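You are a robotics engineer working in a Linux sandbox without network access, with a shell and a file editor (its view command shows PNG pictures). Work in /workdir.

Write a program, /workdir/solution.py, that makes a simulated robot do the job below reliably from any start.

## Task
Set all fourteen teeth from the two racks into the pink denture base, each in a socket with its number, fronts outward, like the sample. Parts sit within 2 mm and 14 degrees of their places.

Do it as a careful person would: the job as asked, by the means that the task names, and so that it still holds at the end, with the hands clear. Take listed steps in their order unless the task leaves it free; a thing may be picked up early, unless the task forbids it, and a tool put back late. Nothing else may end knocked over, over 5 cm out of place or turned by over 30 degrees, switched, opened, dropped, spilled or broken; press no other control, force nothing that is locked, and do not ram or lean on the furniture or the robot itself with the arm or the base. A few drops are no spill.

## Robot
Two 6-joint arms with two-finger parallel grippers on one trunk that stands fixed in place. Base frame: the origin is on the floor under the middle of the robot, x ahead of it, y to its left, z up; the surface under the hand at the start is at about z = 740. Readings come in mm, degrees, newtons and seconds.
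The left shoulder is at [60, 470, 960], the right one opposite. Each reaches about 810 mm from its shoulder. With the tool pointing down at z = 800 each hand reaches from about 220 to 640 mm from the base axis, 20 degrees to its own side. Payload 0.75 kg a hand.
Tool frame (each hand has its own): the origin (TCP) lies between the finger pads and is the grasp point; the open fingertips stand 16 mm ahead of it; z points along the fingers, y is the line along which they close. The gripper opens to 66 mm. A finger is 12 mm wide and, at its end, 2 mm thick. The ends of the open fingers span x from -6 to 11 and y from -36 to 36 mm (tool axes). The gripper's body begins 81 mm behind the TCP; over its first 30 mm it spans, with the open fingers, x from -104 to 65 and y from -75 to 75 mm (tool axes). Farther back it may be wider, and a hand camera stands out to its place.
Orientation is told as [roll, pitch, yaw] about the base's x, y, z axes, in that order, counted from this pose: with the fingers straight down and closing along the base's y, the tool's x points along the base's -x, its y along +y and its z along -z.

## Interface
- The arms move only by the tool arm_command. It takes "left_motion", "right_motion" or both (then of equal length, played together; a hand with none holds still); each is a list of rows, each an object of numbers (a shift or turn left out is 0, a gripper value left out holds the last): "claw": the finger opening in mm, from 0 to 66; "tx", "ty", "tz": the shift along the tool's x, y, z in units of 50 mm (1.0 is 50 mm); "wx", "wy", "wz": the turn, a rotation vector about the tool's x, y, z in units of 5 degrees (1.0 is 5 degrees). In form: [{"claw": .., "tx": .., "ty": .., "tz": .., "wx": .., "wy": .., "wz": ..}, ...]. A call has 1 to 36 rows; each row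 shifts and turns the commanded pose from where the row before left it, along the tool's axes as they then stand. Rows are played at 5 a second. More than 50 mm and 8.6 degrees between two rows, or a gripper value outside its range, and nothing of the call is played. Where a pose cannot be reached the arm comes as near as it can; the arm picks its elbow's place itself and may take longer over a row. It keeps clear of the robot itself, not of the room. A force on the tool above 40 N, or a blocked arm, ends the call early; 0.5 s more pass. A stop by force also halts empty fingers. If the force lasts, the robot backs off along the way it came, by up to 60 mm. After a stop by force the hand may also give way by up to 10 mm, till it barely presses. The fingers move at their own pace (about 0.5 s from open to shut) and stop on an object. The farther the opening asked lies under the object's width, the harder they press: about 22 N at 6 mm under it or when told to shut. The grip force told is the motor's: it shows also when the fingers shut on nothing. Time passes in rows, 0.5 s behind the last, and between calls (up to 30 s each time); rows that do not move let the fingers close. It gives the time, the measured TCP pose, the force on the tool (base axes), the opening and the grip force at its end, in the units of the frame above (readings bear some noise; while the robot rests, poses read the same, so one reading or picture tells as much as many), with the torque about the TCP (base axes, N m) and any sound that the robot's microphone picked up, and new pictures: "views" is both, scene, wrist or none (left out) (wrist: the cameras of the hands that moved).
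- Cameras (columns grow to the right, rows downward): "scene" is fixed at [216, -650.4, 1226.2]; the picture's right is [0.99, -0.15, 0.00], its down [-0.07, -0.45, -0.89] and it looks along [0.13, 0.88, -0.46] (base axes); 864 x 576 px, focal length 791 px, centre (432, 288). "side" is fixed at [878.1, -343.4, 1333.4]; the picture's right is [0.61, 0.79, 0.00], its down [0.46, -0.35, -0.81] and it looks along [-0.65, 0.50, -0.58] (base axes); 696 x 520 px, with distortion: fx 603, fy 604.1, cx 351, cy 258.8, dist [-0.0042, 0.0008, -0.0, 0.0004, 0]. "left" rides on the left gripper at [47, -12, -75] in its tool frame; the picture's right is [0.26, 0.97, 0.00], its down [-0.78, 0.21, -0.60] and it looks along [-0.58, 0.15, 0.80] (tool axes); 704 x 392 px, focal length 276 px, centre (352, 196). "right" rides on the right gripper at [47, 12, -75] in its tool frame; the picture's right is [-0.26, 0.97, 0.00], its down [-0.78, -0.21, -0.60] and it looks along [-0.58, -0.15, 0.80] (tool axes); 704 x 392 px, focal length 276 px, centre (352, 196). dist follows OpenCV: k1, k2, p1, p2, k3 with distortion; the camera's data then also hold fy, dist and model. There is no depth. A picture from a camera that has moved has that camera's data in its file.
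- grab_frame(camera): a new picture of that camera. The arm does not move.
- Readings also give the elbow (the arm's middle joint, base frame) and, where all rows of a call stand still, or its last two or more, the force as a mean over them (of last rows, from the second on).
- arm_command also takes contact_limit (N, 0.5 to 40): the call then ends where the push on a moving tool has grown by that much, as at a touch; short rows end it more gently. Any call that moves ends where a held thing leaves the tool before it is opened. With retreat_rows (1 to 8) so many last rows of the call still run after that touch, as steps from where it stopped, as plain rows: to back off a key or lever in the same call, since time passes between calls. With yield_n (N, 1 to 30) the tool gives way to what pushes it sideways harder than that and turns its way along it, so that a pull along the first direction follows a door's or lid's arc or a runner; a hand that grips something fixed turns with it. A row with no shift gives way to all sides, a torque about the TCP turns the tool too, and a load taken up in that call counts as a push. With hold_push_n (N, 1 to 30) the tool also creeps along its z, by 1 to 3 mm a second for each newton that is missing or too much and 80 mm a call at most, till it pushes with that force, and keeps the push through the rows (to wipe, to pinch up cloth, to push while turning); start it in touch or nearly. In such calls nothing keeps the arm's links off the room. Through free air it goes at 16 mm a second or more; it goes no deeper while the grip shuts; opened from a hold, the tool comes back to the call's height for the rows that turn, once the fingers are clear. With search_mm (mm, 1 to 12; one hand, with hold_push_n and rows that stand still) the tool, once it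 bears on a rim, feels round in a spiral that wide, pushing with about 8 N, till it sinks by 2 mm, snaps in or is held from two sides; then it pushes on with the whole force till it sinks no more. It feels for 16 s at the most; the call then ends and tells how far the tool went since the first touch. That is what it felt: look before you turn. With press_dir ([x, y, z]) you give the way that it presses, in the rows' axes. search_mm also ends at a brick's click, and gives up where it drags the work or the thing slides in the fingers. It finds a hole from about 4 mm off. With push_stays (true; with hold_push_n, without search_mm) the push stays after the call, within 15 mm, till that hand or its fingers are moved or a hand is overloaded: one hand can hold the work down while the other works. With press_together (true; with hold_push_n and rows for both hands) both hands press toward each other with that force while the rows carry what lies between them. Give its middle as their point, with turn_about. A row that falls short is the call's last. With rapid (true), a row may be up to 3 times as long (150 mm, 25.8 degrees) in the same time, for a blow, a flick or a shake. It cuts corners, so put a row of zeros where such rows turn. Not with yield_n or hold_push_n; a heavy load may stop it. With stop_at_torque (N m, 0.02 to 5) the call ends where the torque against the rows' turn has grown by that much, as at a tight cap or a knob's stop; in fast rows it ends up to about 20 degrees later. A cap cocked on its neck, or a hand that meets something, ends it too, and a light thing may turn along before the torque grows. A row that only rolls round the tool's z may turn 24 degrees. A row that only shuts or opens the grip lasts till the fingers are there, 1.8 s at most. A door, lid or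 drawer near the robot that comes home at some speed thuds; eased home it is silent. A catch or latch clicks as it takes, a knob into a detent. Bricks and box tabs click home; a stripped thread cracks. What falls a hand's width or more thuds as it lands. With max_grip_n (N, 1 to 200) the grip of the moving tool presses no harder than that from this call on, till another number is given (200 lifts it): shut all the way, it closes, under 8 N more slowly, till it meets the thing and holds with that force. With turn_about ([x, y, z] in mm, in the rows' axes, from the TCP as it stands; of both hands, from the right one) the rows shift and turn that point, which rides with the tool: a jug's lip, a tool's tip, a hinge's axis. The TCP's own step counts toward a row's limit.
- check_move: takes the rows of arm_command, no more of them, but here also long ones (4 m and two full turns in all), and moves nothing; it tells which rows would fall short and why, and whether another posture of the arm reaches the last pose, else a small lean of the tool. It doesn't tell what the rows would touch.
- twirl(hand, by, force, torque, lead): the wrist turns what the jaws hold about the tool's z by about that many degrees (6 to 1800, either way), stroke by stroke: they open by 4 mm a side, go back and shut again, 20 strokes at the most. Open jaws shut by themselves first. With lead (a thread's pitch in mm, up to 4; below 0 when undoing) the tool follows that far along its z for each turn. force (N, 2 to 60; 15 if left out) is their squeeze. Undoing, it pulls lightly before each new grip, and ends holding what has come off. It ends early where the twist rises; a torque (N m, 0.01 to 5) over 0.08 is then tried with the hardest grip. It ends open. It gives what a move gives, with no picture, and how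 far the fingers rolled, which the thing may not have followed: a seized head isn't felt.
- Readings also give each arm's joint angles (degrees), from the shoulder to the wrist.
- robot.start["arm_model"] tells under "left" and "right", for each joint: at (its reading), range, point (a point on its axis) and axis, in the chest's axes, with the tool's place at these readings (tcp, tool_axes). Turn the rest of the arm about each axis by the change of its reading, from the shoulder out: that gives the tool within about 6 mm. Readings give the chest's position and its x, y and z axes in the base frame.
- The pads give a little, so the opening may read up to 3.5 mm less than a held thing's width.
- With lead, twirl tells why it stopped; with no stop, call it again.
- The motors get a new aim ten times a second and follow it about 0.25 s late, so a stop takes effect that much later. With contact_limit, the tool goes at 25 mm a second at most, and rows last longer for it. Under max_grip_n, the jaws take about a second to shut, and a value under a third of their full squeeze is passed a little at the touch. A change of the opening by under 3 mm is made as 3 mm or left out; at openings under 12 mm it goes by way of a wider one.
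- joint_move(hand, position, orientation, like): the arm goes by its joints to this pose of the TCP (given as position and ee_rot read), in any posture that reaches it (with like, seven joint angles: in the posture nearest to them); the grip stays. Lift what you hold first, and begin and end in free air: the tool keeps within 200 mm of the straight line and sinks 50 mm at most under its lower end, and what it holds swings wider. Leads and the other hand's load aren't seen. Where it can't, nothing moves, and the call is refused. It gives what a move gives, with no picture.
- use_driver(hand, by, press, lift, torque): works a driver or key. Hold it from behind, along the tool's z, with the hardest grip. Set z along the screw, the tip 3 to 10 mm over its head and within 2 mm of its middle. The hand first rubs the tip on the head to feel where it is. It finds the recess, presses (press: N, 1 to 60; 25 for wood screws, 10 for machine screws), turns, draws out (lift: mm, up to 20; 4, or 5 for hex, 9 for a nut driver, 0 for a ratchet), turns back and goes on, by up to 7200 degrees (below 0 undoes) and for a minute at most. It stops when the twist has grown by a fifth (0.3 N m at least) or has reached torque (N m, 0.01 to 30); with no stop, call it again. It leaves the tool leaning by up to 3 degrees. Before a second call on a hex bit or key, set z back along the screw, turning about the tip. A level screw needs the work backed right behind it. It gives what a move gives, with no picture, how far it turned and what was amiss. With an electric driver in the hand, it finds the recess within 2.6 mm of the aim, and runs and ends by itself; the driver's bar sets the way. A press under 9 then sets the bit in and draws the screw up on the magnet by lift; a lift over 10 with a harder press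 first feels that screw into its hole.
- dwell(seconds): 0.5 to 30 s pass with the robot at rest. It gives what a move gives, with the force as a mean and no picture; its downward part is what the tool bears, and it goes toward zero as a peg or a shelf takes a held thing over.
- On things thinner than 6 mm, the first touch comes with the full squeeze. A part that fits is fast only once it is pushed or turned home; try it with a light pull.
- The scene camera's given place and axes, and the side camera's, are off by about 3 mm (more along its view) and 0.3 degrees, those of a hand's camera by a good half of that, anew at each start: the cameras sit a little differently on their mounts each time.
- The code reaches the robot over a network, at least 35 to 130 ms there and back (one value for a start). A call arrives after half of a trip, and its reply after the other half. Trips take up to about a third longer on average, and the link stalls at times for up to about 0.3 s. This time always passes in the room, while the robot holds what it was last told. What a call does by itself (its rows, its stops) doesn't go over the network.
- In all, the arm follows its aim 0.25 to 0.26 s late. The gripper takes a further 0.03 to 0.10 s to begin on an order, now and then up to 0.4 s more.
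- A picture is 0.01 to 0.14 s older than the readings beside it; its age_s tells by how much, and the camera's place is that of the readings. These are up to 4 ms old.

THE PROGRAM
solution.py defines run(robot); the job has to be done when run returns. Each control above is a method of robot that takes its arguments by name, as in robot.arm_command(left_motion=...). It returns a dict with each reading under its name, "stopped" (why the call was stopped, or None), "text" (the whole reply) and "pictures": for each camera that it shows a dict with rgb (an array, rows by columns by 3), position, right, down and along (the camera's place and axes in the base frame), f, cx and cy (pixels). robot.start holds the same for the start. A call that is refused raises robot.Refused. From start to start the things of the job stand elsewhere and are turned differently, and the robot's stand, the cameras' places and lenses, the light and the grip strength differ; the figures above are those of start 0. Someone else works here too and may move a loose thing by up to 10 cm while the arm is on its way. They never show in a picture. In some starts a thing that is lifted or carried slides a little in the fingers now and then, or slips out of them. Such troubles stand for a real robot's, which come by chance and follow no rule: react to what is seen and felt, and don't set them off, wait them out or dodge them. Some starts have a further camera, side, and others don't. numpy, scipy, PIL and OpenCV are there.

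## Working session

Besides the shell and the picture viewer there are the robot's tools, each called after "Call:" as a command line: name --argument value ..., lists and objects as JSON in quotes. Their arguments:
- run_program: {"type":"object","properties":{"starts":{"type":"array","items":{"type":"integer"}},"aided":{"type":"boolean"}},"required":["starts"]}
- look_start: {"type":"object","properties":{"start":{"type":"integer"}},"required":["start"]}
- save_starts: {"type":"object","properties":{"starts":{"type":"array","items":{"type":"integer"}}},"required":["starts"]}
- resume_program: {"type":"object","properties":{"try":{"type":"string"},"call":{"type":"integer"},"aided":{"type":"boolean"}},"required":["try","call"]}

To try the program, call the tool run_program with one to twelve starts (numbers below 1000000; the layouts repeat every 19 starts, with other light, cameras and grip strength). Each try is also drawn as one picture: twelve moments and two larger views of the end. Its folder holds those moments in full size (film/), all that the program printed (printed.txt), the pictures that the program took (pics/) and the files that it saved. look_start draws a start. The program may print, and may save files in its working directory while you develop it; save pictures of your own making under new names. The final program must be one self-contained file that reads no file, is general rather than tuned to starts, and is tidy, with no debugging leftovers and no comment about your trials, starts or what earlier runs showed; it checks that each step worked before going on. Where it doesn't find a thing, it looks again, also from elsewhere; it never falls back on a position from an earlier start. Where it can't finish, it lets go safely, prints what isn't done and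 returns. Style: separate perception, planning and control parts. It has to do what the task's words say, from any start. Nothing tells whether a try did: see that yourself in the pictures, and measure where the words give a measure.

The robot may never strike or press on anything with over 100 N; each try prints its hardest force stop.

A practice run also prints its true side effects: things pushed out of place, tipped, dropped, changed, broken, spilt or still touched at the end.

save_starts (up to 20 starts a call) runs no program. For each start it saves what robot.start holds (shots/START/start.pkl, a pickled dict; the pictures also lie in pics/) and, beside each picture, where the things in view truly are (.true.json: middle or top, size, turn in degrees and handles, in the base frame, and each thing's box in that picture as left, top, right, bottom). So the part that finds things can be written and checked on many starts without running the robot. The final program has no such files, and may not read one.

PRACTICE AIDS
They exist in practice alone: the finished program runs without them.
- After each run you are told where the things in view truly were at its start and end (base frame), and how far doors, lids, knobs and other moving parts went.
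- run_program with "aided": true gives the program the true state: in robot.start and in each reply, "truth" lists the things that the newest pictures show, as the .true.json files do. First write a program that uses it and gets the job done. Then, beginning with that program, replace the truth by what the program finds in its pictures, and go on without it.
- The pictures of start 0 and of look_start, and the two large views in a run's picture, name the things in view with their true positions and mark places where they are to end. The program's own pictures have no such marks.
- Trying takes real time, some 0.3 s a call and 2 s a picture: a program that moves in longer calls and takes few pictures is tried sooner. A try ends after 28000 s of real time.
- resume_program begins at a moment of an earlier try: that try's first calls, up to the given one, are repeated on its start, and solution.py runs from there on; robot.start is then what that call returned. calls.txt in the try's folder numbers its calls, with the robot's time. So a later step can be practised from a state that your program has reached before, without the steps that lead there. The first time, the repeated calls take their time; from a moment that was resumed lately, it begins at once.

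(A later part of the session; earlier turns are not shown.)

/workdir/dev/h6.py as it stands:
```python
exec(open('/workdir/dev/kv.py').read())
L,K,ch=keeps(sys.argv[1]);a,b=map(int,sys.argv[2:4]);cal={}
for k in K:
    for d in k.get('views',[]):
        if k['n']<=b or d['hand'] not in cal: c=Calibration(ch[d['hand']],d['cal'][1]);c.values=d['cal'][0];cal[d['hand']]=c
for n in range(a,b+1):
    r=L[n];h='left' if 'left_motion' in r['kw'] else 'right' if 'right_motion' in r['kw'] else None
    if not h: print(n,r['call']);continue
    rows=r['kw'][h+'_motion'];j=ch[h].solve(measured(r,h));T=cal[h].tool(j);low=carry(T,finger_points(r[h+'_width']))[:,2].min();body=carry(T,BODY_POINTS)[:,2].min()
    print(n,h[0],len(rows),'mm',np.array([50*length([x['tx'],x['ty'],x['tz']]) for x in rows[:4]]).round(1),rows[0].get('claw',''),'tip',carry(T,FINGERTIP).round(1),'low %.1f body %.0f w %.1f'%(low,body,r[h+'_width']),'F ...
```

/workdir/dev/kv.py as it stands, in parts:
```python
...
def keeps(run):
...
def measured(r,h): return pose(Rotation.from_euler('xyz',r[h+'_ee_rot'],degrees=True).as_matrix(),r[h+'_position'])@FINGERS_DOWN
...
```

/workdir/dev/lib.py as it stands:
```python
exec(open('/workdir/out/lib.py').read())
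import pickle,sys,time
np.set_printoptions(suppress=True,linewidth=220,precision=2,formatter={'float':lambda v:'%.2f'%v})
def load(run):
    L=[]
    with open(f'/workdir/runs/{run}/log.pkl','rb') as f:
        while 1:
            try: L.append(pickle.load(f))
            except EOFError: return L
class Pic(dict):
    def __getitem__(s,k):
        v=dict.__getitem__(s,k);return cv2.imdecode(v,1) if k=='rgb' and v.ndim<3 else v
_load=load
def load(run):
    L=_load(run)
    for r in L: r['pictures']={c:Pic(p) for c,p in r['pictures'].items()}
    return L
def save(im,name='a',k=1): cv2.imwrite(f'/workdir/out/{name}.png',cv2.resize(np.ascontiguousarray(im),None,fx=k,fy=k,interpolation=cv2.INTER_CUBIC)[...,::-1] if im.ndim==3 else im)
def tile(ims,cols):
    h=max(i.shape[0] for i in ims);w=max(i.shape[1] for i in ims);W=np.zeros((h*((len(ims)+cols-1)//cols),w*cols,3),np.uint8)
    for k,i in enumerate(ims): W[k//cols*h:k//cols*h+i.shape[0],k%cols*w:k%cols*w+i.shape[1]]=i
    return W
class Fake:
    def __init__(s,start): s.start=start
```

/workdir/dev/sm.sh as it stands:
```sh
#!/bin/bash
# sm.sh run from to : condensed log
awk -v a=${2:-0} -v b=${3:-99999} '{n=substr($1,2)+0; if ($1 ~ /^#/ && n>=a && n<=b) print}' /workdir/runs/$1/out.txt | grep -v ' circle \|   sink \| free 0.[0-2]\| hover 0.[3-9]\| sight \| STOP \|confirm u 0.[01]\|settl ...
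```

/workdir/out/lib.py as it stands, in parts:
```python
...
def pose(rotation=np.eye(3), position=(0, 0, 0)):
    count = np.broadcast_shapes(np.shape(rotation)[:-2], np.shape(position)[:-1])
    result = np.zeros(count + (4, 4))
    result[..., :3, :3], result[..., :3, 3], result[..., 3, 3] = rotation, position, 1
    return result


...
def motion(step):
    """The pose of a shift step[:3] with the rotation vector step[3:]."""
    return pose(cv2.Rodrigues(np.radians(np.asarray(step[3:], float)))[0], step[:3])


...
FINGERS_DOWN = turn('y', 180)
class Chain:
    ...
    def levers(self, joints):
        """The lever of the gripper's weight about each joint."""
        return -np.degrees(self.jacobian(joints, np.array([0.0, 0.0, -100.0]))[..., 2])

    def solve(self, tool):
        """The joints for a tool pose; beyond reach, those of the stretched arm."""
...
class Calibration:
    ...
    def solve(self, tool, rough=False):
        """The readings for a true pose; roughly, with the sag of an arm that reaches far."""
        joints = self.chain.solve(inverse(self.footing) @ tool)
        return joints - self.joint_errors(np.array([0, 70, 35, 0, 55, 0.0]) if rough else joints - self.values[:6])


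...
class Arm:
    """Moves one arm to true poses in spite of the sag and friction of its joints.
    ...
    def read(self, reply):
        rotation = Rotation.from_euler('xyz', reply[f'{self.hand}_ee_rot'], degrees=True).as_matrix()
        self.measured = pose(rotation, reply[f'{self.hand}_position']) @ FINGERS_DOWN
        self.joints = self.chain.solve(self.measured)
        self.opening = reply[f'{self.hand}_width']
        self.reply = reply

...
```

```bash
cd /workdir; export OMP_NUM_THREADS=1 OPENBLAS_NUM_THREADS=1; python3 dev/h6.py 013_start1 219 225; python3 dev/h6.py 013_start2 161 165;python3 dev/h6.py 013_start2 283 287; python3 dev/h6.py 013_start6 440 444; python3 dev/h6.py 013_start6 473 481; python3 dev/h6.py 013_start4 614 621;python3 dev/h6.py 013_start12 356 362; grep -n "left the tool" -B3 -A3 runs/013_start12/out.txt | cut -c1-250; cat dev/h3.py
```

```text
219 l 3 mm [1.60 0.00 1.50]  tip [464.00 113.90 819.70] low 818.9 body 890 w 5.1 F [1.00 -0.00 -1.00] 
220 l 2 mm [23.30 0.00]  tip [462.90 114.90 811.00] low 810.2 body 881 w 5.1 F [-7.00 4.00 3.00] 
221 l 2 mm [1.20 0.00]  tip [462.90 114.90 810.20] low 809.4 body 880 w 5.1 F [-2.00 2.00 4.00] 
222 l 3 mm [31.80 0.00 13.40]  tip [464.00 114.30 812.90] low 812.1 body 883 w 5.1 F [-4.00 4.00 -2.00] 
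223 grab_frame
224 l 2 mm [0.80 0.00] 10.1 tip [464.30 114.00 813.40] low 812.5 body 883 w 10.2 F [-3.00 4.00 -1.00] 
225 l 6 mm [22.60 6.50 6.50 6.50]  tip [465.10 113.60 840.10] low 839.2 body 910 w 10.2 F [-4.00 4.00 -2.00] 
161 r 3 mm [15.20 0.00 14.80]  tip [388.50 76.50 819.90] low 817.9 body 872 w 4.9 F [3.00 5.00 -1.00] 
162 r 2 mm [24.50 0.00]  tip [387.90 75.40 810.90] low 808.9 body 864 w 4.9 F [-6.00 -12.00 1.00] 
163 r 3 mm [33.40 0.00 15.10]  tip [388.40 76.10 813.10] low 811.0 body 865 w 4.9 F [6.00 10.00 0.00] 
164 grab_frame
165 r 2 mm [0.20 0.00] 9.9 tip [386.60 77.20 813.20] low 811.2 body 865 w 9.9 F [2.00 4.00 -1.00] 
283 l 2 mm [23.40 0.00]  tip [395.50 62.00 812.90] low 811.9 body 881 w 5.2 F [0.00 0.00 4.00] 
284 l 2 mm [3.00 0.00]  tip [395.60 61.80 810.30] low 809.3 body 879 w 5.2 F [-5.00 7.00 4.00] 
285 l 3 mm [32.30 0.00 13.10]  tip [395.90 61.10 812.00] low 811.0 body 880 w 5.2 F [1.00 -1.00 -1.00] 
286 grab_frame
287 l 2 mm [0.60 0.00] 10.2 tip [395.50 60.70 812.10] low 810.9 body 881 w 10.4 F [2.00 -1.00 -1.00] 
440 l 2 mm [21.00 0.00]  tip [306.00 47.90 812.70] low 811.8 body 881 w 5.2 F [1.00 -2.00 3.00] 
441 l 2 mm [2.10 0.00]  tip [305.80 47.50 810.90] low 810.0 body 879 w 5.2 F [-1.00 1.00 4.00] 
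442 l 3 mm [28.80 0.00 11.80]  tip [305.70 47.00 812.60] low 811.7 body 881 w 5.2 F [-2.00 3.00 -3.00] 
443 grab_frame
444 l 2 mm [0.70 0.00] 10.2 tip [306.30 46.30 813.10] low 812.2 body 882 w 10.3 F [-3.00 3.00 -1.00] 
473 l 2 mm [20.70 0.00]  tip [307.50 42.70 814.40] low 813.4 body 883 w 5.3 F [-0.00 1.00 4.00] 
474 l 2 mm [3.10 0.00]  tip [308.20 42.40 811.30] low 810.3 body 880 w 5.3 F [2.00 -3.00 4.00] 
475 l 2 mm [1.20 0.00]  tip [308.50 42.40 810.60] low 809.6 body 879 w 5.3 F [-2.00 3.00 4.00] 
476 l 3 mm [30.30 0.00 11.20]  tip [307.50 42.00 812.60] low 811.6 body 881 w 5.3 F [-0.00 1.00 -2.00] 
477 l 3 mm [11.60 0.00 11.30]  tip [307.80 42.00 813.10] low 812.0 body 882 w 5.3 F [-1.00 1.00 -0.00] 
478 grab_frame
479 l 2 mm [0.60 0.00] 10.3 tip [308.10 40.30 817.40] low 816.1 body 886 w 10.8 F [-1.00 0.00 2.00] ts limit at 45 N (th
480 l 6 mm [38.20 10.00 10.00 10.00]  tip [310.10 37.70 866.00] low 864.5 body 933 w 10.8 F [0.00 -1.00 -1.00] 
481 l 13 mm [22.60 27.90 43.10 53.70]  tip [343.90 420.70 964.60] low 964.3 body 1041 w 10.8 F [-2.00 1.00 -1.00] 
614 l 2 mm [22.20 0.00]  tip [470.80 13.80 810.80] low 809.4 body 871 w 4.6 F [-5.00 6.00 3.00] 
615 l 2 mm [1.20 0.00]  tip [470.80 13.80 810.60] low 809.2 body 871 w 4.6 F [-3.00 4.00 2.00] 
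616 l 2 mm [1.20 0.00]  tip [471.20 13.70 808.90] low 807.5 body 869 w 4.6 F [3.00 -4.00 4.00] 
617 l 3 mm [32.50 0.00 13.20]  tip [471.60 13.10 811.90] low 810.4 body 872 w 4.6 F [2.00 -3.00 -0.00] 
618 grab_frame
619 l 2 mm [0.60 0.00] 9.6 tip [470.90 12.80 812.30] low 810.8 body 872 w 8.9 F [1.00 -1.00 -0.00] 
620 l 6 mm [22.70 6.50 6.50 6.50]  tip [470.10 13.40 839.10] low 837.6 body 899 w 8.9 F [1.00 -1.00 -1.00] 
621 l 6 mm [11.60 5.90 4.40 34.30] 66.0 tip [481.60 5.10 826.30] low 823.9 body 870 w 65.9 F [-0.00 1.00 -2.00] 
356 r 3 mm [17.10 0.00 15.90]  tip [519.30 -11.00 817.50] low 814.6 body 853 w 7.0 F [-2.00 -3.00 -0.00] 
357 r 2 mm [25.00 0.00]  tip [518.60 -11.30 809.50] low 806.7 body 846 w 6.7 F [-6.00 -9.00 4.00] 
358 r 2 mm [1.20 0.00]  tip [518.70 -11.10 809.20] low 806.4 body 846 w 6.7 F [-1.00 -2.00 4.00] 
359 grab_frame
360 r 2 mm [17.70 0.00] 11.7 tip [517.80 -10.90 808.30] low 805.5 body 845 w 13.1 F [-4.00 -5.00 1.00] 
361 r 6 mm [23.10 6.50 6.50 6.50]  tip [518.10 -11.10 809.50] low 806.7 body 846 w 10.2 F [-1.00 -0.00 1.00]  the commanded pose 
362 r 7 mm [47.80 8.00 8.00 8.00]  tip [519.80 -6.80 866.60] low 863.6 body 901 w 10.2 F [4.00 6.00 0.00] 
203-#358 t903   sink 0.5 -1.2
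204-#358 t903 sunk [0.2 0.2 2.8] -> [-0.5 -0.0 -5.5] room 6.9 6.9 6.7
205-#358 t903 letting go [-0.5 -0.0 -5.5]
206:#361 STOP stopped in row 1 (right hand): the held thing left the tool; the commanded pose is now the measured one []
207:#361 t905 TROUBLE the right arm stopped: stopped in row 1 (right hand): the held thing left the tool; the commanded pose is now the measured one
208:Recovering: the right arm stopped: stopped in row 1 (right hand): the held thing left the tool; the commanded pose is now the measured one.
209-#364 t911 ----- molar [408.0 -139.9 747.6] for 7 right right lean 34 skew 0  w 9.8
210-#366 t918 confirm u 0.07 [-0.0 -0.4 -0.0 0.0 0.0 -0.1]
211-#372 t925 settled [-0.0 -0.3 0.3]
exec(open('/workdir/dev/kv.py').read())
L=load(sys.argv[1]);ims=[]
for n in map(int,sys.argv[2:]):
    for c,p in L[n]['pictures'].items():
        im=np.ascontiguousarray(p['rgb']);im=np.clip(im*(200/np.percentile(im,90)),0,255).astype(np.uint8);cv2.putText(im,str(n),(4,14),0,.5,(0,255,0),1);ims.append(im)
save(tile(ims,2))
```

```bash
cd /workdir; export OMP_NUM_THREADS=1 OPENBLAS_NUM_THREADS=1; cat > dev/i4.py <<'EOF'
# openings while holding
exec(open('/workdir/dev/kv.py').read())
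for run in sys.argv[1:]:
  L=load(run);print(run);held=None
  for n,r in enumerate(L):
    for h in('left','right'):
      rows=r['kw'].get(h+'_motion')
      if rows and 'claw' in rows[0]:
        c=rows[0]['claw']
        if c==0: held=h;seq=[(n,r[h+'_width'],r[h+'_grasp_force'])]
        elif held==h:
          w=np.array([s[1] for s in seq]);f=np.array([s[2] for s in seq])
          if np.ptp(w)>0.45 or abs(r[h+'_width']-c)>0.4: print('  ',h[0],seq[0][0],[(s[0],s[1]) for i,s in enumerate(seq) if i==0 or abs(s[1]-seq[i-1][1])>0.25],'F %.0f-%.0f'%(f.min(),f.max()),'release %d: %.1f -> %.1f'%(n,c,r[h+'_width']))
          held=None
    if held and seq[-1][0]!=n and held+'_width' in r: seq.append((n,r[held+'_width'],r[held+'_grasp_force']))
EOF
python3 dev/i4.py 013_start{1,2,4,6,7,12} 012_start{0,14,12,9}; W=170 dev/sm.sh 013_start2 373 404
```

```text
013_start1
   r 136 [(136, 3.7)] F 32-34 release 147: 8.7 -> 9.5
013_start2
   r 97 [(97, 4.1)] F 28-29 release 115: 9.1 -> 8.1
   l 176 [(176, 4.3)] F 29-29 release 185: 9.3 -> 8.7
   r 219 [(219, 4.6)] F 28-29 release 240: 9.6 -> 9.0
   r 300 [(300, 4.9), (301, 4.6), (310, 4.3), (314, 4.6), (317, 4.3)] F 28-29 release 320: 9.3 -> 8.7
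   l 380 [(380, 7.0), (395, 6.7), (402, 6.4), (403, 4.6)] F 28-30 release 429: 9.6 -> 9.0
013_start4
   l 492 [(492, 3.8)] F 32-34 release 502: 8.8 -> 9.7
   r 516 [(516, 4.6), (526, 4.9), (530, 4.6), (531, 4.9)] F 33-33 release 533: 9.9 -> 9.5
   l 548 [(548, 4.6)] F 32-34 release 570: 9.6 -> 9.2
   l 592 [(592, 4.6)] F 32-34 release 619: 9.6 -> 8.9
013_start6
   l 126 [(126, 3.7)] F 33-34 release 145: 8.7 -> 9.3
   l 181 [(181, 4.5)] F 32-33 release 191: 9.5 -> 9.0
   r 347 [(347, 3.9)] F 33-33 release 360: 8.7 -> 9.5
   l 463 [(463, 5.6), (473, 5.3)] F 33-34 release 479: 10.3 -> 10.8
013_start7
   r 144 [(144, 4.4)] F 32-34 release 165: 9.4 -> 8.7
   r 185 [(185, 4.6), (195, 4.1)] F 33-34 release 197: 9.1 -> 8.5
   r 212 [(212, 3.9)] F 32-34 release 224: 8.9 -> 9.7
   l 295 [(295, 3.9)] F 32-34 release 312: 8.9 -> 9.7
   r 379 [(379, 5.3)] F 32-34 release 397: 10.3 -> 9.4
   l 438 [(438, 4.4)] F 32-34 release 455: 9.6 -> 9.0
013_start12
   l 126 [(126, 4.8)] F 33-33 release 133: 14.8 -> 14.1
   r 195 [(195, 3.5), (199, 3.8), (203, 3.5)] F 32-34 release 206: 8.5 -> 9.3
   r 347 [(347, 7.0), (357, 6.7)] F 32-34 release 360: 11.7 -> 13.1
012_start0
   l 818 [(818, 7.0), (821, 0.0)] F 17-22 release 825: 16.2 -> 16.1
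   r 924 [(924, 4.1)] F 22-22 release 940: 9.1 -> 9.8
   l 1023 [(1023, 7.7), (1029, 7.4), (1098, 7.7), (1105, 7.2)] F 21-23 release 1107: 12.2 -> 12.2
012_start14
012_start12
   l 234 [(234, 4.8), (236, 4.5)] F 32-34 release 254: 9.5 -> 9.0
   r 358 [(358, 3.8)] F 32-34 release 401: 8.8 -> 9.6
   r 690 [(690, 5.1)] F 33-34 release 698: 15.1 -> 13.1
012_start9
#373 seats [('3 left', '1.00 -0.3')] stray None | canine d[3.9 3.0 0.9] yaw 34 tilt 0
#373 ----- premolar [543.0 305.3 747.8] for 4 left left lean 8 skew 0  w 8.2
#378 settled [-0.0 -0.1 0.5]
#381 in hand u 0.05 [-0.0 0.2 0.0 0.5 1.1 0.4] tip [0.2 0.1 -0.0] w 7.0 tilt 1 | premola d[0.5 2.3 0.5] yaw -156 tilt 0
#382 in hand u 0.06 [0.0 -0.2 0.1 -1.4 0.2 -0.5] tip [0.0 0.0 0.1] w 7.0 tilt 9 | premola d[2.0 2.9 0.1] yaw 20 tilt 8
#382 resight 0.23 0.37 [2.0 -1.7 0.5 -5.8 -2.1 0.7]
#382 TROUBLE the base is no longer where it was
#391 base again [372.7 61.9 804.5] 84.87478774052673 0.4297872340425532
#392 in hand u 0.07 [-0.1 0.0 0.2 0.7 0.1 0.4] tip [-0.1 -0.1 0.1] w 7.0 tilt 9 | premola d[1.6 2.8 -0.4] yaw 19 tilt 8
#394 hover 0.26 [-0.3 -0.0 0.1 -0.0 -0.0 -0.1]
#404 sunk [0.7 -0.8 4.5] -> [-0.2 -0.4 -2.8] room 5.2 5.2 4.6
```

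```bash
cd /workdir; export OMP_NUM_THREADS=1 OPENBLAS_NUM_THREADS=1; python3 dev/h6.py 013_start2 393 405;python3 dev/h6.py 013_start2 549 557; python3 dev/h6.py 013_start12 292 303; python3 dev/h6.py 013_start4 376 411
```

```text
393 l 5 mm [10.30 19.80 10.10 0.00]  tip [381.60 40.60 840.00] low 839.1 body 909 w 7.0 F [-1.00 -0.00 -2.00] 
394 l 3 mm [25.10 0.00 15.40]  tip [380.40 42.30 830.10] low 829.3 body 899 w 7.0 F [3.00 -2.00 -0.00] 
395 l 3 mm [2.00 0.00 1.60]  tip [381.40 41.10 830.10] low 829.3 body 899 w 6.7 F [5.00 -7.00 -0.00] 
396 l 3 mm [1.60 0.00 1.40]  tip [381.10 40.80 830.10] low 829.3 body 899 w 6.7 F [1.00 -3.00 0.00] 
397 l 3 mm [1.60 0.00 1.50]  tip [380.90 40.50 830.30] low 829.5 body 900 w 6.7 F [-4.00 5.00 -1.00] 
398 l 5 mm [14.30 3.60 3.60 0.00]  tip [381.80 39.50 820.40] low 819.6 body 890 w 6.7 F [-1.00 1.00 -1.00] 
399 l 3 mm [2.10 0.00 1.90]  tip [380.80 40.40 820.10] low 819.3 body 889 w 6.7 F [5.00 -6.00 0.00] 
400 l 3 mm [1.90 0.00 1.80]  tip [380.90 40.30 820.20] low 819.4 body 890 w 6.7 F [1.00 -1.00 0.00] 
401 l 3 mm [1.90 0.00 1.80]  tip [381.00 40.10 820.40] low 819.6 body 890 w 6.7 F [-0.00 0.00 0.00] 
402 l 3 mm [1.90 0.00 1.90]  tip [381.00 39.40 820.90] low 820.1 body 890 w 6.4 F [-2.00 2.00 -0.00] 
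403 l 2 mm [23.50 0.00]  tip [380.00 39.80 813.70] low 812.8 body 883 w 4.6 F [-9.00 10.00 6.00] 
404 l 2 mm [3.10 0.00]  tip [380.20 39.70 813.60] low 812.8 body 883 w 4.6 F [2.00 -0.00 11.00] 
405 l 4 mm [33.60 3.00 0.00 11.20]  tip [380.50 41.30 817.90] low 817.1 body 887 w 4.6 F [-6.00 6.00 -3.00] 
549 l 3 mm [23.40 0.00 13.70]  tip [358.00 91.10 829.80] low 828.8 body 898 w 7.5 F [-2.00 1.00 -2.00] 
550 l 3 mm [2.60 0.00 1.40]  tip [359.80 92.20 829.70] low 828.7 body 897 w 7.5 F [3.00 -3.00 -0.00] 
551 l 3 mm [1.50 0.00 1.40]  tip [359.60 92.10 829.70] low 828.7 body 897 w 7.5 F [-1.00 1.00 -2.00] 
552 l 3 mm [1.40 0.00 1.40]  tip [359.40 91.90 829.80] low 828.8 body 898 w 7.5 F [-0.00 0.00 -1.00] 
553 l 5 mm [16.50 3.30 3.30 0.00]  tip [358.70 92.60 818.80] low 817.8 body 887 w 7.5 F [-4.00 4.00 -2.00] 
554 l 3 mm [12.20 0.00 12.00]  tip [359.30 91.10 819.60] low 818.5 body 887 w 7.5 F [6.00 -6.00 -1.00] 
555 l 2 mm [21.00 0.00]  tip [358.40 92.50 814.30] low 813.2 body 882 w 7.5 F [-3.00 5.00 9.00] 
556 l 2 mm [3.10 0.00]  tip [358.50 92.30 814.20] low 813.1 body 882 w 7.5 F [-5.00 6.00 10.00] 
557 l 4 mm [34.90 3.10 0.00 13.50]  tip [359.80 91.40 821.20] low 820.1 body 889 w 7.5 F [-2.00 1.00 -2.00] 
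292 r 6 mm [18.10 4.00 4.00 4.00]  tip [374.40 -81.10 748.10] low 745.8 body 794 w 16.3 F [-9.00 -7.00 -0.00] 
293 r 3 mm [12.70 0.00 12.60]  tip [374.80 -80.90 747.90] low 745.6 body 794 w 16.3 F [6.00 6.00 -1.00] 
294 r 3 mm [12.70 0.00 12.70]  tip [375.20 -81.60 747.40] low 745.1 body 794 w 16.3 F [9.00 10.00 -3.00] 
295 r 3 mm [13.20 0.00 12.90]  tip [374.60 -81.10 746.40] low 744.1 body 793 w 16.3 F [9.00 10.00 -2.00] 
296 r 3 mm [13.30 0.00 13.10]  tip [374.70 -80.90 745.70] low 743.4 body 793 w 16.3 F [4.00 4.00 -1.00] 
297 r 3 mm [13.60 0.00 13.40]  tip [375.30 -79.60 749.60] low 747.4 body 797 w 16.3 F [6.00 7.00 -2.00] 
298 r 3 mm [13.60 0.00 13.40]  tip [374.50 -80.50 748.40] low 746.2 body 796 w 16.3 F [9.00 10.00 -2.00] 
299 r 3 mm [13.80 0.00 13.60]  tip [374.00 -81.60 748.50] low 746.1 body 795 w 16.3 F [0.00 -0.00 -2.00] 
300 r 3 mm [13.50 0.00 13.40]  tip [375.70 -80.30 750.00] low 747.8 body 798 w 16.3 F [9.00 10.00 -1.00] 
301 r 3 mm [1.00 0.00 1.00]  tip [374.90 -81.10 749.40] low 747.2 body 797 w 16.3 F [4.00 5.00 -1.00] 
302 r 3 mm [13.60 0.00 13.40]  tip [374.90 -81.20 747.20] low 745.0 body 795 w 16.3 F [10.00 11.00 -2.00] 
303 r 6 mm [18.20 10.10 12.90 10.00]  tip [375.30 -80.60 788.40] low 786.2 body 837 w 16.3 F [5.00 5.00 0.00] 
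376 l 18 mm [42.00 5.00 6.20 7.20] 40.0 tip [393.70 236.60 810.40] low 807.8 body 853 w 40.2 F [2.00 -0.00 -1.00] 
377 l 11 mm [38.20 14.10 23.60 36.60]  tip [352.40 408.30 967.90] low 966.1 body 1041 w 40.2 F [-2.00 0.00 -1.00] 
378 joint_move
379 r 13 mm [12.20 20.70 33.10 43.40] 16.979349138215184 tip [383.50 -105.70 795.50] low 793.7 body 850 w 17.3 F [-3.00 -3.00 -1.00] 
380 r 5 mm [22.20 8.50 9.80 0.00]  tip [385.70 -105.70 765.90] low 764.1 body 820 w 17.3 F [3.00 3.00 -2.00] 
381 r 6 mm [19.70 3.80 3.80 3.80]  tip [385.80 -106.50 749.30] low 747.5 body 804 w 17.3 F [-1.00 -2.00 -2.00] 
382 r 3 mm [13.10 0.00 12.90]  tip [387.10 -104.20 753.10] low 751.2 body 807 w 17.3 F [2.00 1.00 -2.00] 
383 r 3 mm [12.30 0.00 12.40]  tip [387.20 -104.40 752.40] low 750.5 body 807 w 17.3 F [0.00 -1.00 -0.00] 
384 r 3 mm [13.10 0.00 12.70]  tip [386.00 -105.90 750.20] low 748.3 body 805 w 17.3 F [-4.00 -3.00 -1.00] 
385 r 3 mm [12.70 0.00 12.70]  tip [387.40 -103.80 752.30] low 750.3 body 807 w 17.3 F [0.00 1.00 -2.00] 
386 r 3 mm [12.90 0.00 12.50]  tip [385.20 -105.50 749.20] low 747.3 body 804 w 17.3 F [-6.00 -5.00 -1.00] 
387 r 3 mm [12.60 0.00 12.40]  tip [386.60 -104.40 750.50] low 748.6 body 805 w 17.3 F [-3.00 -2.00 -2.00] 
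388 r 3 mm [1.40 0.00 1.10]  tip [386.70 -104.40 750.60] low 748.7 body 805 w 17.3 F [0.00 0.00 -1.00] 
389 r 3 mm [1.30 0.00 1.20]  tip [386.80 -104.40 750.70] low 748.8 body 805 w 17.3 F [1.00 1.00 -2.00] 
390 r 3 mm [1.30 0.00 1.20]  tip [386.70 -104.50 750.70] low 748.8 body 805 w 17.3 F [0.00 0.00 -1.00] 
391 r 3 mm [1.30 0.00 1.30]  tip [386.70 -104.60 750.70] low 748.8 body 805 w 17.3 F [2.00 1.00 -1.00] 
392 grab_frame
393 r 2 mm [0.50 0.00] 0.0 tip [386.70 -104.70 750.80] low 748.9 body 806 w 7.3 F [-2.00 -1.00 -1.00] 
394 r 6 mm [19.30 10.10 7.60 7.60]  tip [386.50 -104.40 780.70] low 778.8 body 836 w 7.3 F [-4.00 -3.00 -2.00] 
395 r 9 mm [81.20 31.10 31.80 32.60]  tip [528.70 -6.50 867.10] low 864.2 body 912 w 7.3 F [-0.00 -0.00 -1.00] 
396 r 6 mm [16.10 15.30 13.10 4.90]  tip [501.10 -28.50 842.90] low 841.2 body 899 w 7.3 F [11.00 8.00 2.00] 
397 r 4 mm [20.60 6.70 0.00 17.40]  tip [498.90 -28.00 830.70] low 829.0 body 887 w 7.3 F [9.00 7.00 0.00] 
398 r 5 mm [20.30 3.90 3.90 0.00]  tip [498.60 -27.70 822.40] low 820.7 body 879 w 7.3 F [4.00 3.00 -0.00] 
399 r 3 mm [15.30 0.00 14.90]  tip [499.80 -28.70 820.10] low 818.4 body 877 w 7.3 F [-11.00 -8.00 -1.00] 
400 r 3 mm [2.20 0.00 1.80]  tip [500.40 -28.00 821.30] low 819.6 body 878 w 7.3 F [-10.00 -7.00 -2.00] 
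401 r 3 mm [17.20 0.00 15.70]  tip [499.30 -28.20 820.40] low 818.7 body 877 w 7.3 F [-11.00 -8.00 -1.00] 
402 r 3 mm [14.70 0.00 14.80]  tip [498.40 -26.80 821.40] low 819.7 body 878 w 7.3 F [2.00 2.00 0.00] 
403 r 3 mm [15.20 0.00 15.00]  tip [499.30 -27.00 820.90] low 819.2 body 878 w 7.3 F [-12.00 -9.00 -2.00] 
404 r 3 mm [16.00 0.00 15.70]  tip [499.60 -29.50 815.00] low 813.3 body 872 w 7.3 F [14.00 12.00 -0.00] 
405 r 3 mm [15.50 0.00 15.00]  tip [499.70 -28.20 818.50] low 816.8 body 876 w 7.3 F [-0.00 -0.00 -2.00] 
406 r 3 mm [2.30 0.00 2.10]  tip [498.20 -29.10 815.80] low 814.1 body 873 w 7.3 F [-7.00 -6.00 -2.00] 
407 r 3 mm [16.70 0.00 15.40]  tip [499.00 -29.00 814.10] low 812.4 body 871 w 7.3 F [15.00 12.00 0.00] 
408 r 3 mm [16.20 0.00 15.20]  tip [499.80 -27.40 822.20] low 820.5 body 879 w 7.3 F [6.00 4.00 0.00] 
409 r 2 mm [24.70 0.00]  tip [498.50 -29.00 813.50] low 811.8 body 871 w 7.3 F [5.00 4.00 4.00] 
410 r 2 mm [3.10 0.00]  tip [498.60 -28.80 810.70] low 809.1 body 868 w 7.3 F [-13.00 -10.00 2.00] 
411 r 2 mm [1.20 0.00]  tip [498.50 -28.70 810.60] low 808.9 body 868 w 7.3 F [1.00 2.00 4.00] 
```

```bash
cd /workdir; export OMP_NUM_THREADS=1 OPENBLAS_NUM_THREADS=1; cat dev/h7.py; cat > dev/i5.py <<'EOF'
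# per call: for the shoulder, the extreme aim reached (relative to final joint, sag removed), motion, final aim
exec(open('/workdir/dev/kv.py').read())
def calls(run):
  L,K,ch=keeps(run);aim={h:measured(L[0],h) for h in ch};out=[]
  for n,r in enumerate(L[1:],1):
    for h in ch:
      if r['call']=='joint_move' and r['kw']['hand']==h:
        aim[h]=pose(Rotation.from_euler('xyz',r['kw']['orientation'],degrees=True).as_matrix(),r['kw']['position'])@FINGERS_DOWN;since=n
      rows=r['kw'].get(h+'_motion')
      if rows:
        A=[]
        for x in rows:
          aim[h]=aim[h]@motion([50*x['tx'],50*x['ty'],50*x['tz'],5*x['wx'],5*x['wy'],5*x['wz']]);A.append(ch[h].solve(aim[h]))
        j=ch[h].solve(measured(r,h));m=n-1
        while h+'_position' not in L[m]: m-=1
        j0=ch[h].solve(measured(L[m],h));sag=Arm.SAG*ch[h].levers(j)
        out.append(dict(n=n,h=h,A=np.array(A)+sag,j=j,j0=j0,rapid=bool(r['kw'].get('rapid')),F=r[h+'_force'],lever=ch[h].levers(j),t=r['time']-L[m]['time']))
        if r['stopped']: aim[h]=measured(r,h)
  return out
if __name__=='__main__':
  a,b=map(int,sys.argv[2:4])
  for c in calls(sys.argv[1]):
    if a<=c['n']<=b: print(c['n'],c['h'][0],len(c['A']),'moved',(c['j']-c['j0'])[:5],'edge',(c['A'][-2]-c['j'])[:5],'rest',(c['A'][-1]-c['j'])[:5],'t %.1f'%c['t'])
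EOF
python3 dev/i5.py 013_start12 290 303;python3 dev/i5.py 013_start4 380 411
```

```text
exec(open('/workdir/dev/kv.py').read())
def moves(run,lim=9999):
    L=load(run);st=L[0];ch={h:Chain(st['arm_model'][h],np.array(st['chest position'])) for h in('left','right')};aim={};cur={h:ch[h].solve(measured(st,h)) for h in ch};out=[]
    for n,r in enumerate(L[1:lim],1):
        if r['call']=='joint_move':
            h=r['kw']['hand'];aim[h]=pose(Rotation.from_euler('xyz',r['kw']['orientation'],degrees=True).as_matrix(),r['kw']['position'])@FINGERS_DOWN;cur[h]=ch[h].solve(measured(r,h))
        elif r['call']=='arm_command':
            h='left' if 'left_motion' in r['kw'] else 'right';A=[]
            for x in r['kw'][h+'_motion']:
                aim[h]=aim[h]@motion([50*x['tx'],50*x['ty'],50*x['tz'],5*x['wx'],5*x['wy'],5*x['wz']]);A.append(ch[h].solve(aim[h]))
            j=ch[h].solve(measured(r,h))
            if r['stopped']: aim[h]=measured(r,h)
            else: out.append(dict(n=n,h=h,A=np.array(A),j0=cur[h],j=j,lever=ch[h].levers(j),rapid=r['kw'].get('rapid'),z=r[h+'_position'][2],F=r[h+'_force']))
            cur[h]=j
    return out
if __name__=='__main__':
  for run,lim in (('012_start14',700),('012_start0',360),('012_start12',400),('010_start0',999),('010_start14',999)):
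    M=moves(run,lim)
    for h in('left','right'):
        for J in (1,2):
          s=''
          for name,sel in (('nudge',lambda m:len(m['A'])==3),('glide',lambda m:len(m['A'])>3 and not m['rapid']),('rapid',lambda m:m['rapid'])):
            for way in (1,-1):
                R=[(m['lever'][J],m['j'][J]-m['A'][-2][J]) for m in M if m['h']==h and sel(m) and np.sign(m['A'][-2][J]-m['A'][-1][J])==way and abs(m['A'][-2][J]-m['A'][-1][J])>.05 and (m['j'][J]-m['j0'][J])*way>0.05]
                if len(R)>3:
                    R=np.array(R);e=R[:,1]-(0.003,0.0015)[J-1]*R[:,0];sl=np.polyfit(R[:,0],R[:,1],1)[0]
                    s+=' | %s%+d n%d %.2f±%.2f sl%.1f'%(name[0],way,len(R),np.median(e),1.48*np.median(abs(e-np.median(e))),sl*1000)
          print(run[2:],h[0],J,s)
290 r 14 moved [0.00 18.79 -38.18 9.38 85.89] edge [0.10 2.00 -0.48 0.30 0.29] rest [0.10 0.67 -0.11 0.15 0.01] t 7.5
291 r 5 moved [0.19 3.03 0.47 -0.26 -3.39] edge [0.08 1.58 -0.52 0.14 0.12] rest [-0.07 0.25 -0.15 0.29 0.40] t 1.5
292 r 6 moved [-0.21 1.61 0.50 0.31 -1.82] edge [-0.18 1.45 -0.09 0.35 0.22] rest [-0.03 0.12 -0.46 0.22 0.47] t 2.1
293 r 3 moved [-0.00 -0.26 0.47 -0.05 -0.50] edge [0.03 -1.18 -0.57 0.15 0.59] rest [0.03 0.16 -0.57 0.15 0.59] t 1.1
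294 r 3 moved [0.02 -0.01 0.08 -0.27 -0.08] edge [0.01 -1.43 -0.18 0.37 0.57] rest [0.01 -0.10 -0.18 0.37 0.35] t 1.2
295 r 3 moved [0.15 -0.10 0.34 -0.15 -0.39] edge [0.10 -1.45 -0.44 0.25 0.90] rest [-0.05 -0.10 -0.44 0.25 0.65] t 1.2
296 r 3 moved [-0.01 0.13 -0.12 0.04 -0.03] edge [0.02 -1.82 0.02 0.06 0.67] rest [0.02 -0.45 0.02 0.06 0.39] t 1.2
297 r 3 moved [0.04 -0.55 0.21 0.02 -0.10] edge [-0.03 -1.28 -0.27 0.07 0.89] rest [-0.03 0.13 -0.27 0.07 0.59] t 1.1
298 r 3 moved [-0.01 0.13 0.06 0.01 0.13] edge [-0.20 -1.52 -0.16 0.08 0.61] rest [-0.05 -0.12 -0.16 0.08 0.29] t 1.2
299 r 3 moved [0.02 -0.17 0.36 -0.15 -0.03] edge [-0.23 -1.42 -0.47 0.23 0.59] rest [-0.08 -0.01 -0.47 0.23 0.27] t 1.2
300 r 3 moved [-0.02 -0.31 0.12 -0.04 -0.45] edge [0.01 -1.33 -0.22 0.14 0.08] rest [0.01 0.09 -0.22 0.14 0.40] t 1.1
301 r 3 moved [0.01 -0.02 0.23 -0.02 0.02] edge [-0.01 0.07 -0.33 0.12 0.54] rest [-0.01 0.07 -0.33 0.12 0.25] t 1.2
302 r 3 moved [0.00 -0.20 0.77 -0.03 -0.87] edge [-0.01 -1.29 -0.87 0.13 0.96] rest [-0.01 0.13 -0.87 0.13 0.96] t 1.2
303 r 6 moved [0.02 -4.46 0.66 -0.02 3.23] edge [-0.06 -0.83 -1.09 0.36 1.03] rest [-0.06 0.58 -0.75 0.22 0.73] t 1.8
380 r 5 moved [-0.15 3.65 -0.13 1.15 -3.01] edge [-0.09 1.26 -0.47 0.23 -0.38] rest [0.07 -0.13 0.01 0.10 -0.06] t 1.7
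381 r 6 moved [0.01 1.58 0.84 0.97 -2.80] edge [0.05 1.28 0.30 0.28 -0.16] rest [0.05 -0.10 -0.19 0.14 0.16] t 2.1
382 r 3 moved [0.22 -0.62 0.30 -0.01 -0.75] edge [0.10 -1.01 -0.26 0.06 0.20] rest [-0.06 0.37 -0.26 0.06 0.51] t 1.3
383 r 3 moved [-0.03 0.12 -0.07 -0.00 0.06] edge [0.04 1.48 0.03 0.05 0.01] rest [0.04 0.13 0.03 0.05 0.01] t 1.3
384 r 3 moved [0.03 0.25 -0.04 -0.35 0.25] edge [-0.01 1.30 0.01 0.40 0.20] rest [-0.01 -0.06 0.01 0.40 -0.08] t 1.2
385 r 3 moved [0.15 -0.22 -0.10 -0.07 -0.33] edge [0.10 -1.23 0.08 0.17 -0.08] rest [-0.05 0.13 0.08 0.17 0.18] t 1.3
386 r 3 moved [-0.03 0.40 -0.06 -0.08 0.47] edge [-0.18 1.13 0.07 0.18 0.13] rest [-0.04 -0.21 0.07 0.18 -0.12] t 1.2
387 r 3 moved [0.00 -0.13 -0.04 0.11 -0.26] edge [-0.00 -1.42 0.07 -0.01 -0.07] rest [-0.00 -0.09 0.07 -0.01 0.17] t 1.2
388 r 3 moved [-0.01 -0.00 -0.02 -0.01 0.02] edge [-0.20 -0.03 0.07 0.08 0.45] rest [-0.05 -0.03 0.07 0.08 0.22] t 1.3
389 r 3 moved [-0.01 -0.00 -0.02 -0.01 0.02] edge [-0.21 -0.03 0.07 0.08 0.50] rest [-0.06 -0.03 0.07 0.08 0.26] t 1.2
390 r 3 moved [-0.00 -0.02 0.04 0.01 -0.02] edge [-0.22 -0.01 0.01 0.07 0.60] rest [-0.06 -0.01 0.01 0.07 0.34] t 1.2
391 r 3 moved [-0.01 -0.01 0.02 0.00 -0.00] edge [-0.21 -0.01 0.02 0.07 0.56] rest [-0.05 -0.01 0.02 0.07 0.28] t 1.3
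393 r 2 moved [-0.01 -0.02 0.02 -0.00 0.01] edge [-0.01 0.00 0.02 0.07 0.08] rest [-0.01 0.00 0.02 0.07 0.08] t 1.5
394 r 6 moved [0.02 -3.45 -0.37 -1.49 3.53] edge [-0.06 -1.47 -0.22 0.01 0.15] rest [-0.06 -0.13 0.25 0.15 -0.14] t 1.8
395 r 9 moved [5.00 15.50 -46.79 -25.69 7.98] edge [0.24 1.42 0.04 -0.04 -0.34] rest [0.08 0.08 0.50 0.10 -0.62] t 3.6
396 r 6 moved [-4.98 3.16 -2.45 16.25 11.90] edge [-0.04 1.28 0.24 0.36 0.04] rest [0.12 -0.06 0.70 0.23 -0.24] t 3.2
397 r 4 moved [0.17 0.46 1.40 0.16 -1.51] edge [0.12 1.29 0.75 0.35 -0.41] rest [-0.04 -0.06 0.30 0.21 -0.13] t 1.5
398 r 5 moved [0.02 0.37 0.90 0.21 -1.25] edge [-0.10 1.65 0.52 0.32 -0.48] rest [-0.10 0.31 0.04 0.17 -0.19] t 1.8
399 r 3 moved [-0.11 0.28 -0.14 -0.07 -0.07] edge [-0.15 1.41 0.22 0.17 -0.49] rest [0.01 0.04 0.22 0.17 -0.18] t 1.2
400 r 3 moved [0.03 -0.06 -0.11 -0.06 -0.08] edge [0.17 0.07 0.23 0.16 -0.34] rest [0.01 0.07 0.23 0.16 -0.02] t 1.3
401 r 3 moved [0.03 0.43 -0.72 -0.03 0.83] edge [0.16 1.17 0.88 0.13 -0.46] rest [-0.00 -0.20 0.88 0.13 -0.78] t 1.2
402 r 3 moved [0.20 -0.14 0.07 -0.15 -0.14] edge [-0.04 1.62 0.13 0.25 -0.37] rest [-0.21 0.27 0.13 0.25 -0.08] t 1.3
403 r 3 moved [-0.04 0.11 -0.12 -0.05 -0.05] edge [-0.29 1.52 0.30 0.15 -0.37] rest [-0.14 0.14 0.30 0.15 -0.09] t 1.2
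404 r 3 moved [-0.15 0.54 -0.01 -0.15 0.07] edge [-0.14 1.05 0.21 0.25 0.23] rest [0.02 -0.33 0.21 0.25 -0.06] t 1.2
405 r 3 moved [0.13 -0.44 0.22 -0.13 -0.25] edge [0.10 -1.29 -0.02 0.23 0.19] rest [-0.05 0.06 -0.02 0.23 0.19] t 1.3
406 r 3 moved [0.01 -0.02 0.53 0.08 -0.14] edge [0.14 0.02 -0.39 0.02 0.50] rest [-0.01 0.02 -0.39 0.02 0.21] t 1.2
407 r 3 moved [-0.04 -0.07 0.50 0.07 -0.71] edge [0.18 -1.56 -0.49 0.01 0.20] rest [0.03 -0.21 -0.49 0.01 0.50] t 1.3
408 r 3 moved [0.05 -0.94 0.40 0.07 -0.32] edge [0.14 -0.91 -0.49 -0.02 0.40] rest [-0.02 0.46 -0.49 -0.02 0.40] t 1.2
409 r 2 moved [-0.01 0.45 0.72 0.01 -0.60] edge [-0.03 2.05 -0.82 0.02 0.69] rest [-0.03 2.05 -0.82 0.02 0.69] t 1.0
410 r 2 moved [0.01 0.42 -0.30 -0.01 0.02] edge [-0.04 1.91 -0.53 0.03 0.67] rest [-0.04 1.91 -0.53 0.03 0.67] t 1.1
411 r 2 moved [-0.01 0.13 -0.23 0.05 0.18] edge [-0.02 1.90 -0.30 -0.02 0.49] rest [-0.02 1.90 -0.30 -0.02 0.49] t 1.0
```

```bash
cd /workdir; export OMP_NUM_THREADS=1 OPENBLAS_NUM_THREADS=1; cat > dev/i6.py <<'EOF'
__name__='x';exec(open('/workdir/dev/i5.py').read())
for run in sys.argv[1:]:
  C=calls(run);L=load(run);jumps={h:[n for n,r in enumerate(L) if r['call']=='joint_move' and r['kw']['hand']==h] for h in('left','right')}
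  for h in('left','right'):
    for J in(0,2,4):
      R=[]
      for c in C:
        mv=(c['j']-c['j0'])[J];w=np.sign(c['A'][-2][J]-c['A'][-1][J])
        if c['h']==h and not c['rapid'] and len(c['A'])>2 and abs(c['A'][-2][J]-c['A'][-1][J])>.05 and mv*w>0.1 and abs(c['F'][2])<5:
          R.append((c['n'],c['n']-max(x for x in jumps[h] if x<c['n']),c['j'][J]-c['A'][-2][J]+w*Arm.BAND[J]))
      R=np.array(R)
      if len(R)<20: continue
      s=''
      for lo,hi in((0,6),(6,15),(15,30),(30,60),(60,999)):
        e=R[(R[:,1]>=lo)&(R[:,1]<hi),2]
        s+=' | n%d %.2f±%.2f'%(len(e),np.median(e),1.48*np.median(abs(e-np.median(e)))) if len(e)>3 else ' | -'
      ac=[np.corrcoef(R[:-k,2],R[k:,2])[0,1] for k in(1,2,4,8)]
      print(run[4:],h[0],J,s,'ac',np.array(ac))
EOF
python3 dev/i6.py 013_start{2,4,6,12}
```

```text
start2 l 0  | n4 0.07±0.08 | - | n5 -0.01±0.02 | n16 0.00±0.06 | n33 0.04±0.08 ac [-0.03 0.09 -0.03 0.28]
start2 l 2  | - | - | n4 -0.18±0.34 | n37 -0.06±0.25 | n35 -0.06±0.21 ac [0.07 0.01 -0.01 0.04]
start2 l 4  | n4 -0.10±0.15 | n8 -0.03±0.06 | n12 0.02±0.17 | n57 -0.04±0.18 | n65 -0.08±0.19 ac [0.12 0.04 0.16 0.10]
start2 r 2  | - | - | n6 -0.19±0.20 | n16 -0.20±0.39 | - ac [-0.11 0.02 0.14 -0.06]
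start2 r 4  | - | - | n10 0.04±0.16 | n28 0.07±0.20 | n13 0.01±0.15 ac [0.17 -0.05 0.04 -0.09]
start4 l 0  | - | - | n8 -0.01±0.06 | n16 -0.06±0.11 | n21 0.02±0.07 ac [0.03 0.22 0.11 -0.19]
start4 l 2  | - | n4 0.01±0.16 | n6 -0.05±0.28 | n9 -0.18±0.30 | n22 0.07±0.21 ac [0.13 0.16 0.09 -0.58]
start4 l 4  | - | n4 -0.09±0.10 | n13 0.06±0.22 | n26 0.15±0.26 | n55 0.01±0.23 ac [0.45 0.34 0.18 -0.04]
start4 r 0  | - | - | - | - | n39 -0.02±0.06 ac [-0.05 0.03 0.14 0.23]
start4 r 2  | - | - | - | - | n38 -0.30±0.28 ac [0.12 -0.27 0.04 -0.12]
start4 r 4  | - | - | - | - | n85 0.11±0.23 ac [0.24 0.03 0.10 -0.12]
start6 l 0  | - | - | - | n6 0.04±0.08 | n21 0.03±0.10 ac [-0.02 -0.27 -0.06 -0.12]
start6 l 2  | - | n6 -0.09±0.12 | n7 -0.00±0.16 | n16 -0.05±0.27 | n36 0.11±0.17 ac [0.31 0.06 -0.10 -0.34]
start6 l 4  | - | n6 0.10±0.05 | n14 0.02±0.23 | n28 -0.04±0.26 | n72 -0.10±0.23 ac [0.15 0.06 0.22 -0.01]
start12 l 2  | - | - | n6 -0.15±0.17 | n6 -0.24±0.07 | n4 -0.43±0.23 ac [-0.38 0.35 0.02 -0.14]
start12 l 4  | - | - | n8 0.18±0.18 | n13 0.09±0.30 | n12 -0.03±0.28 ac [-0.18 -0.04 -0.09 -0.14]
start12 r 0  | - | - | n5 -0.00±0.09 | n23 -0.03±0.07 | n4 0.04±0.03 ac [0.29 0.04 0.22 0.02]
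start12 r 2  | - | n4 -0.14±0.06 | n13 -0.13±0.21 | n21 0.07±0.19 | - ac [0.35 0.07 0.09 -0.07]
start12 r 4  | n6 -0.05±0.22 | n7 0.13±0.18 | n21 0.18±0.16 | n60 -0.02±0.23 | n11 -0.32±0.14 ac [0.24 0.27 0.08 -0.02]
```

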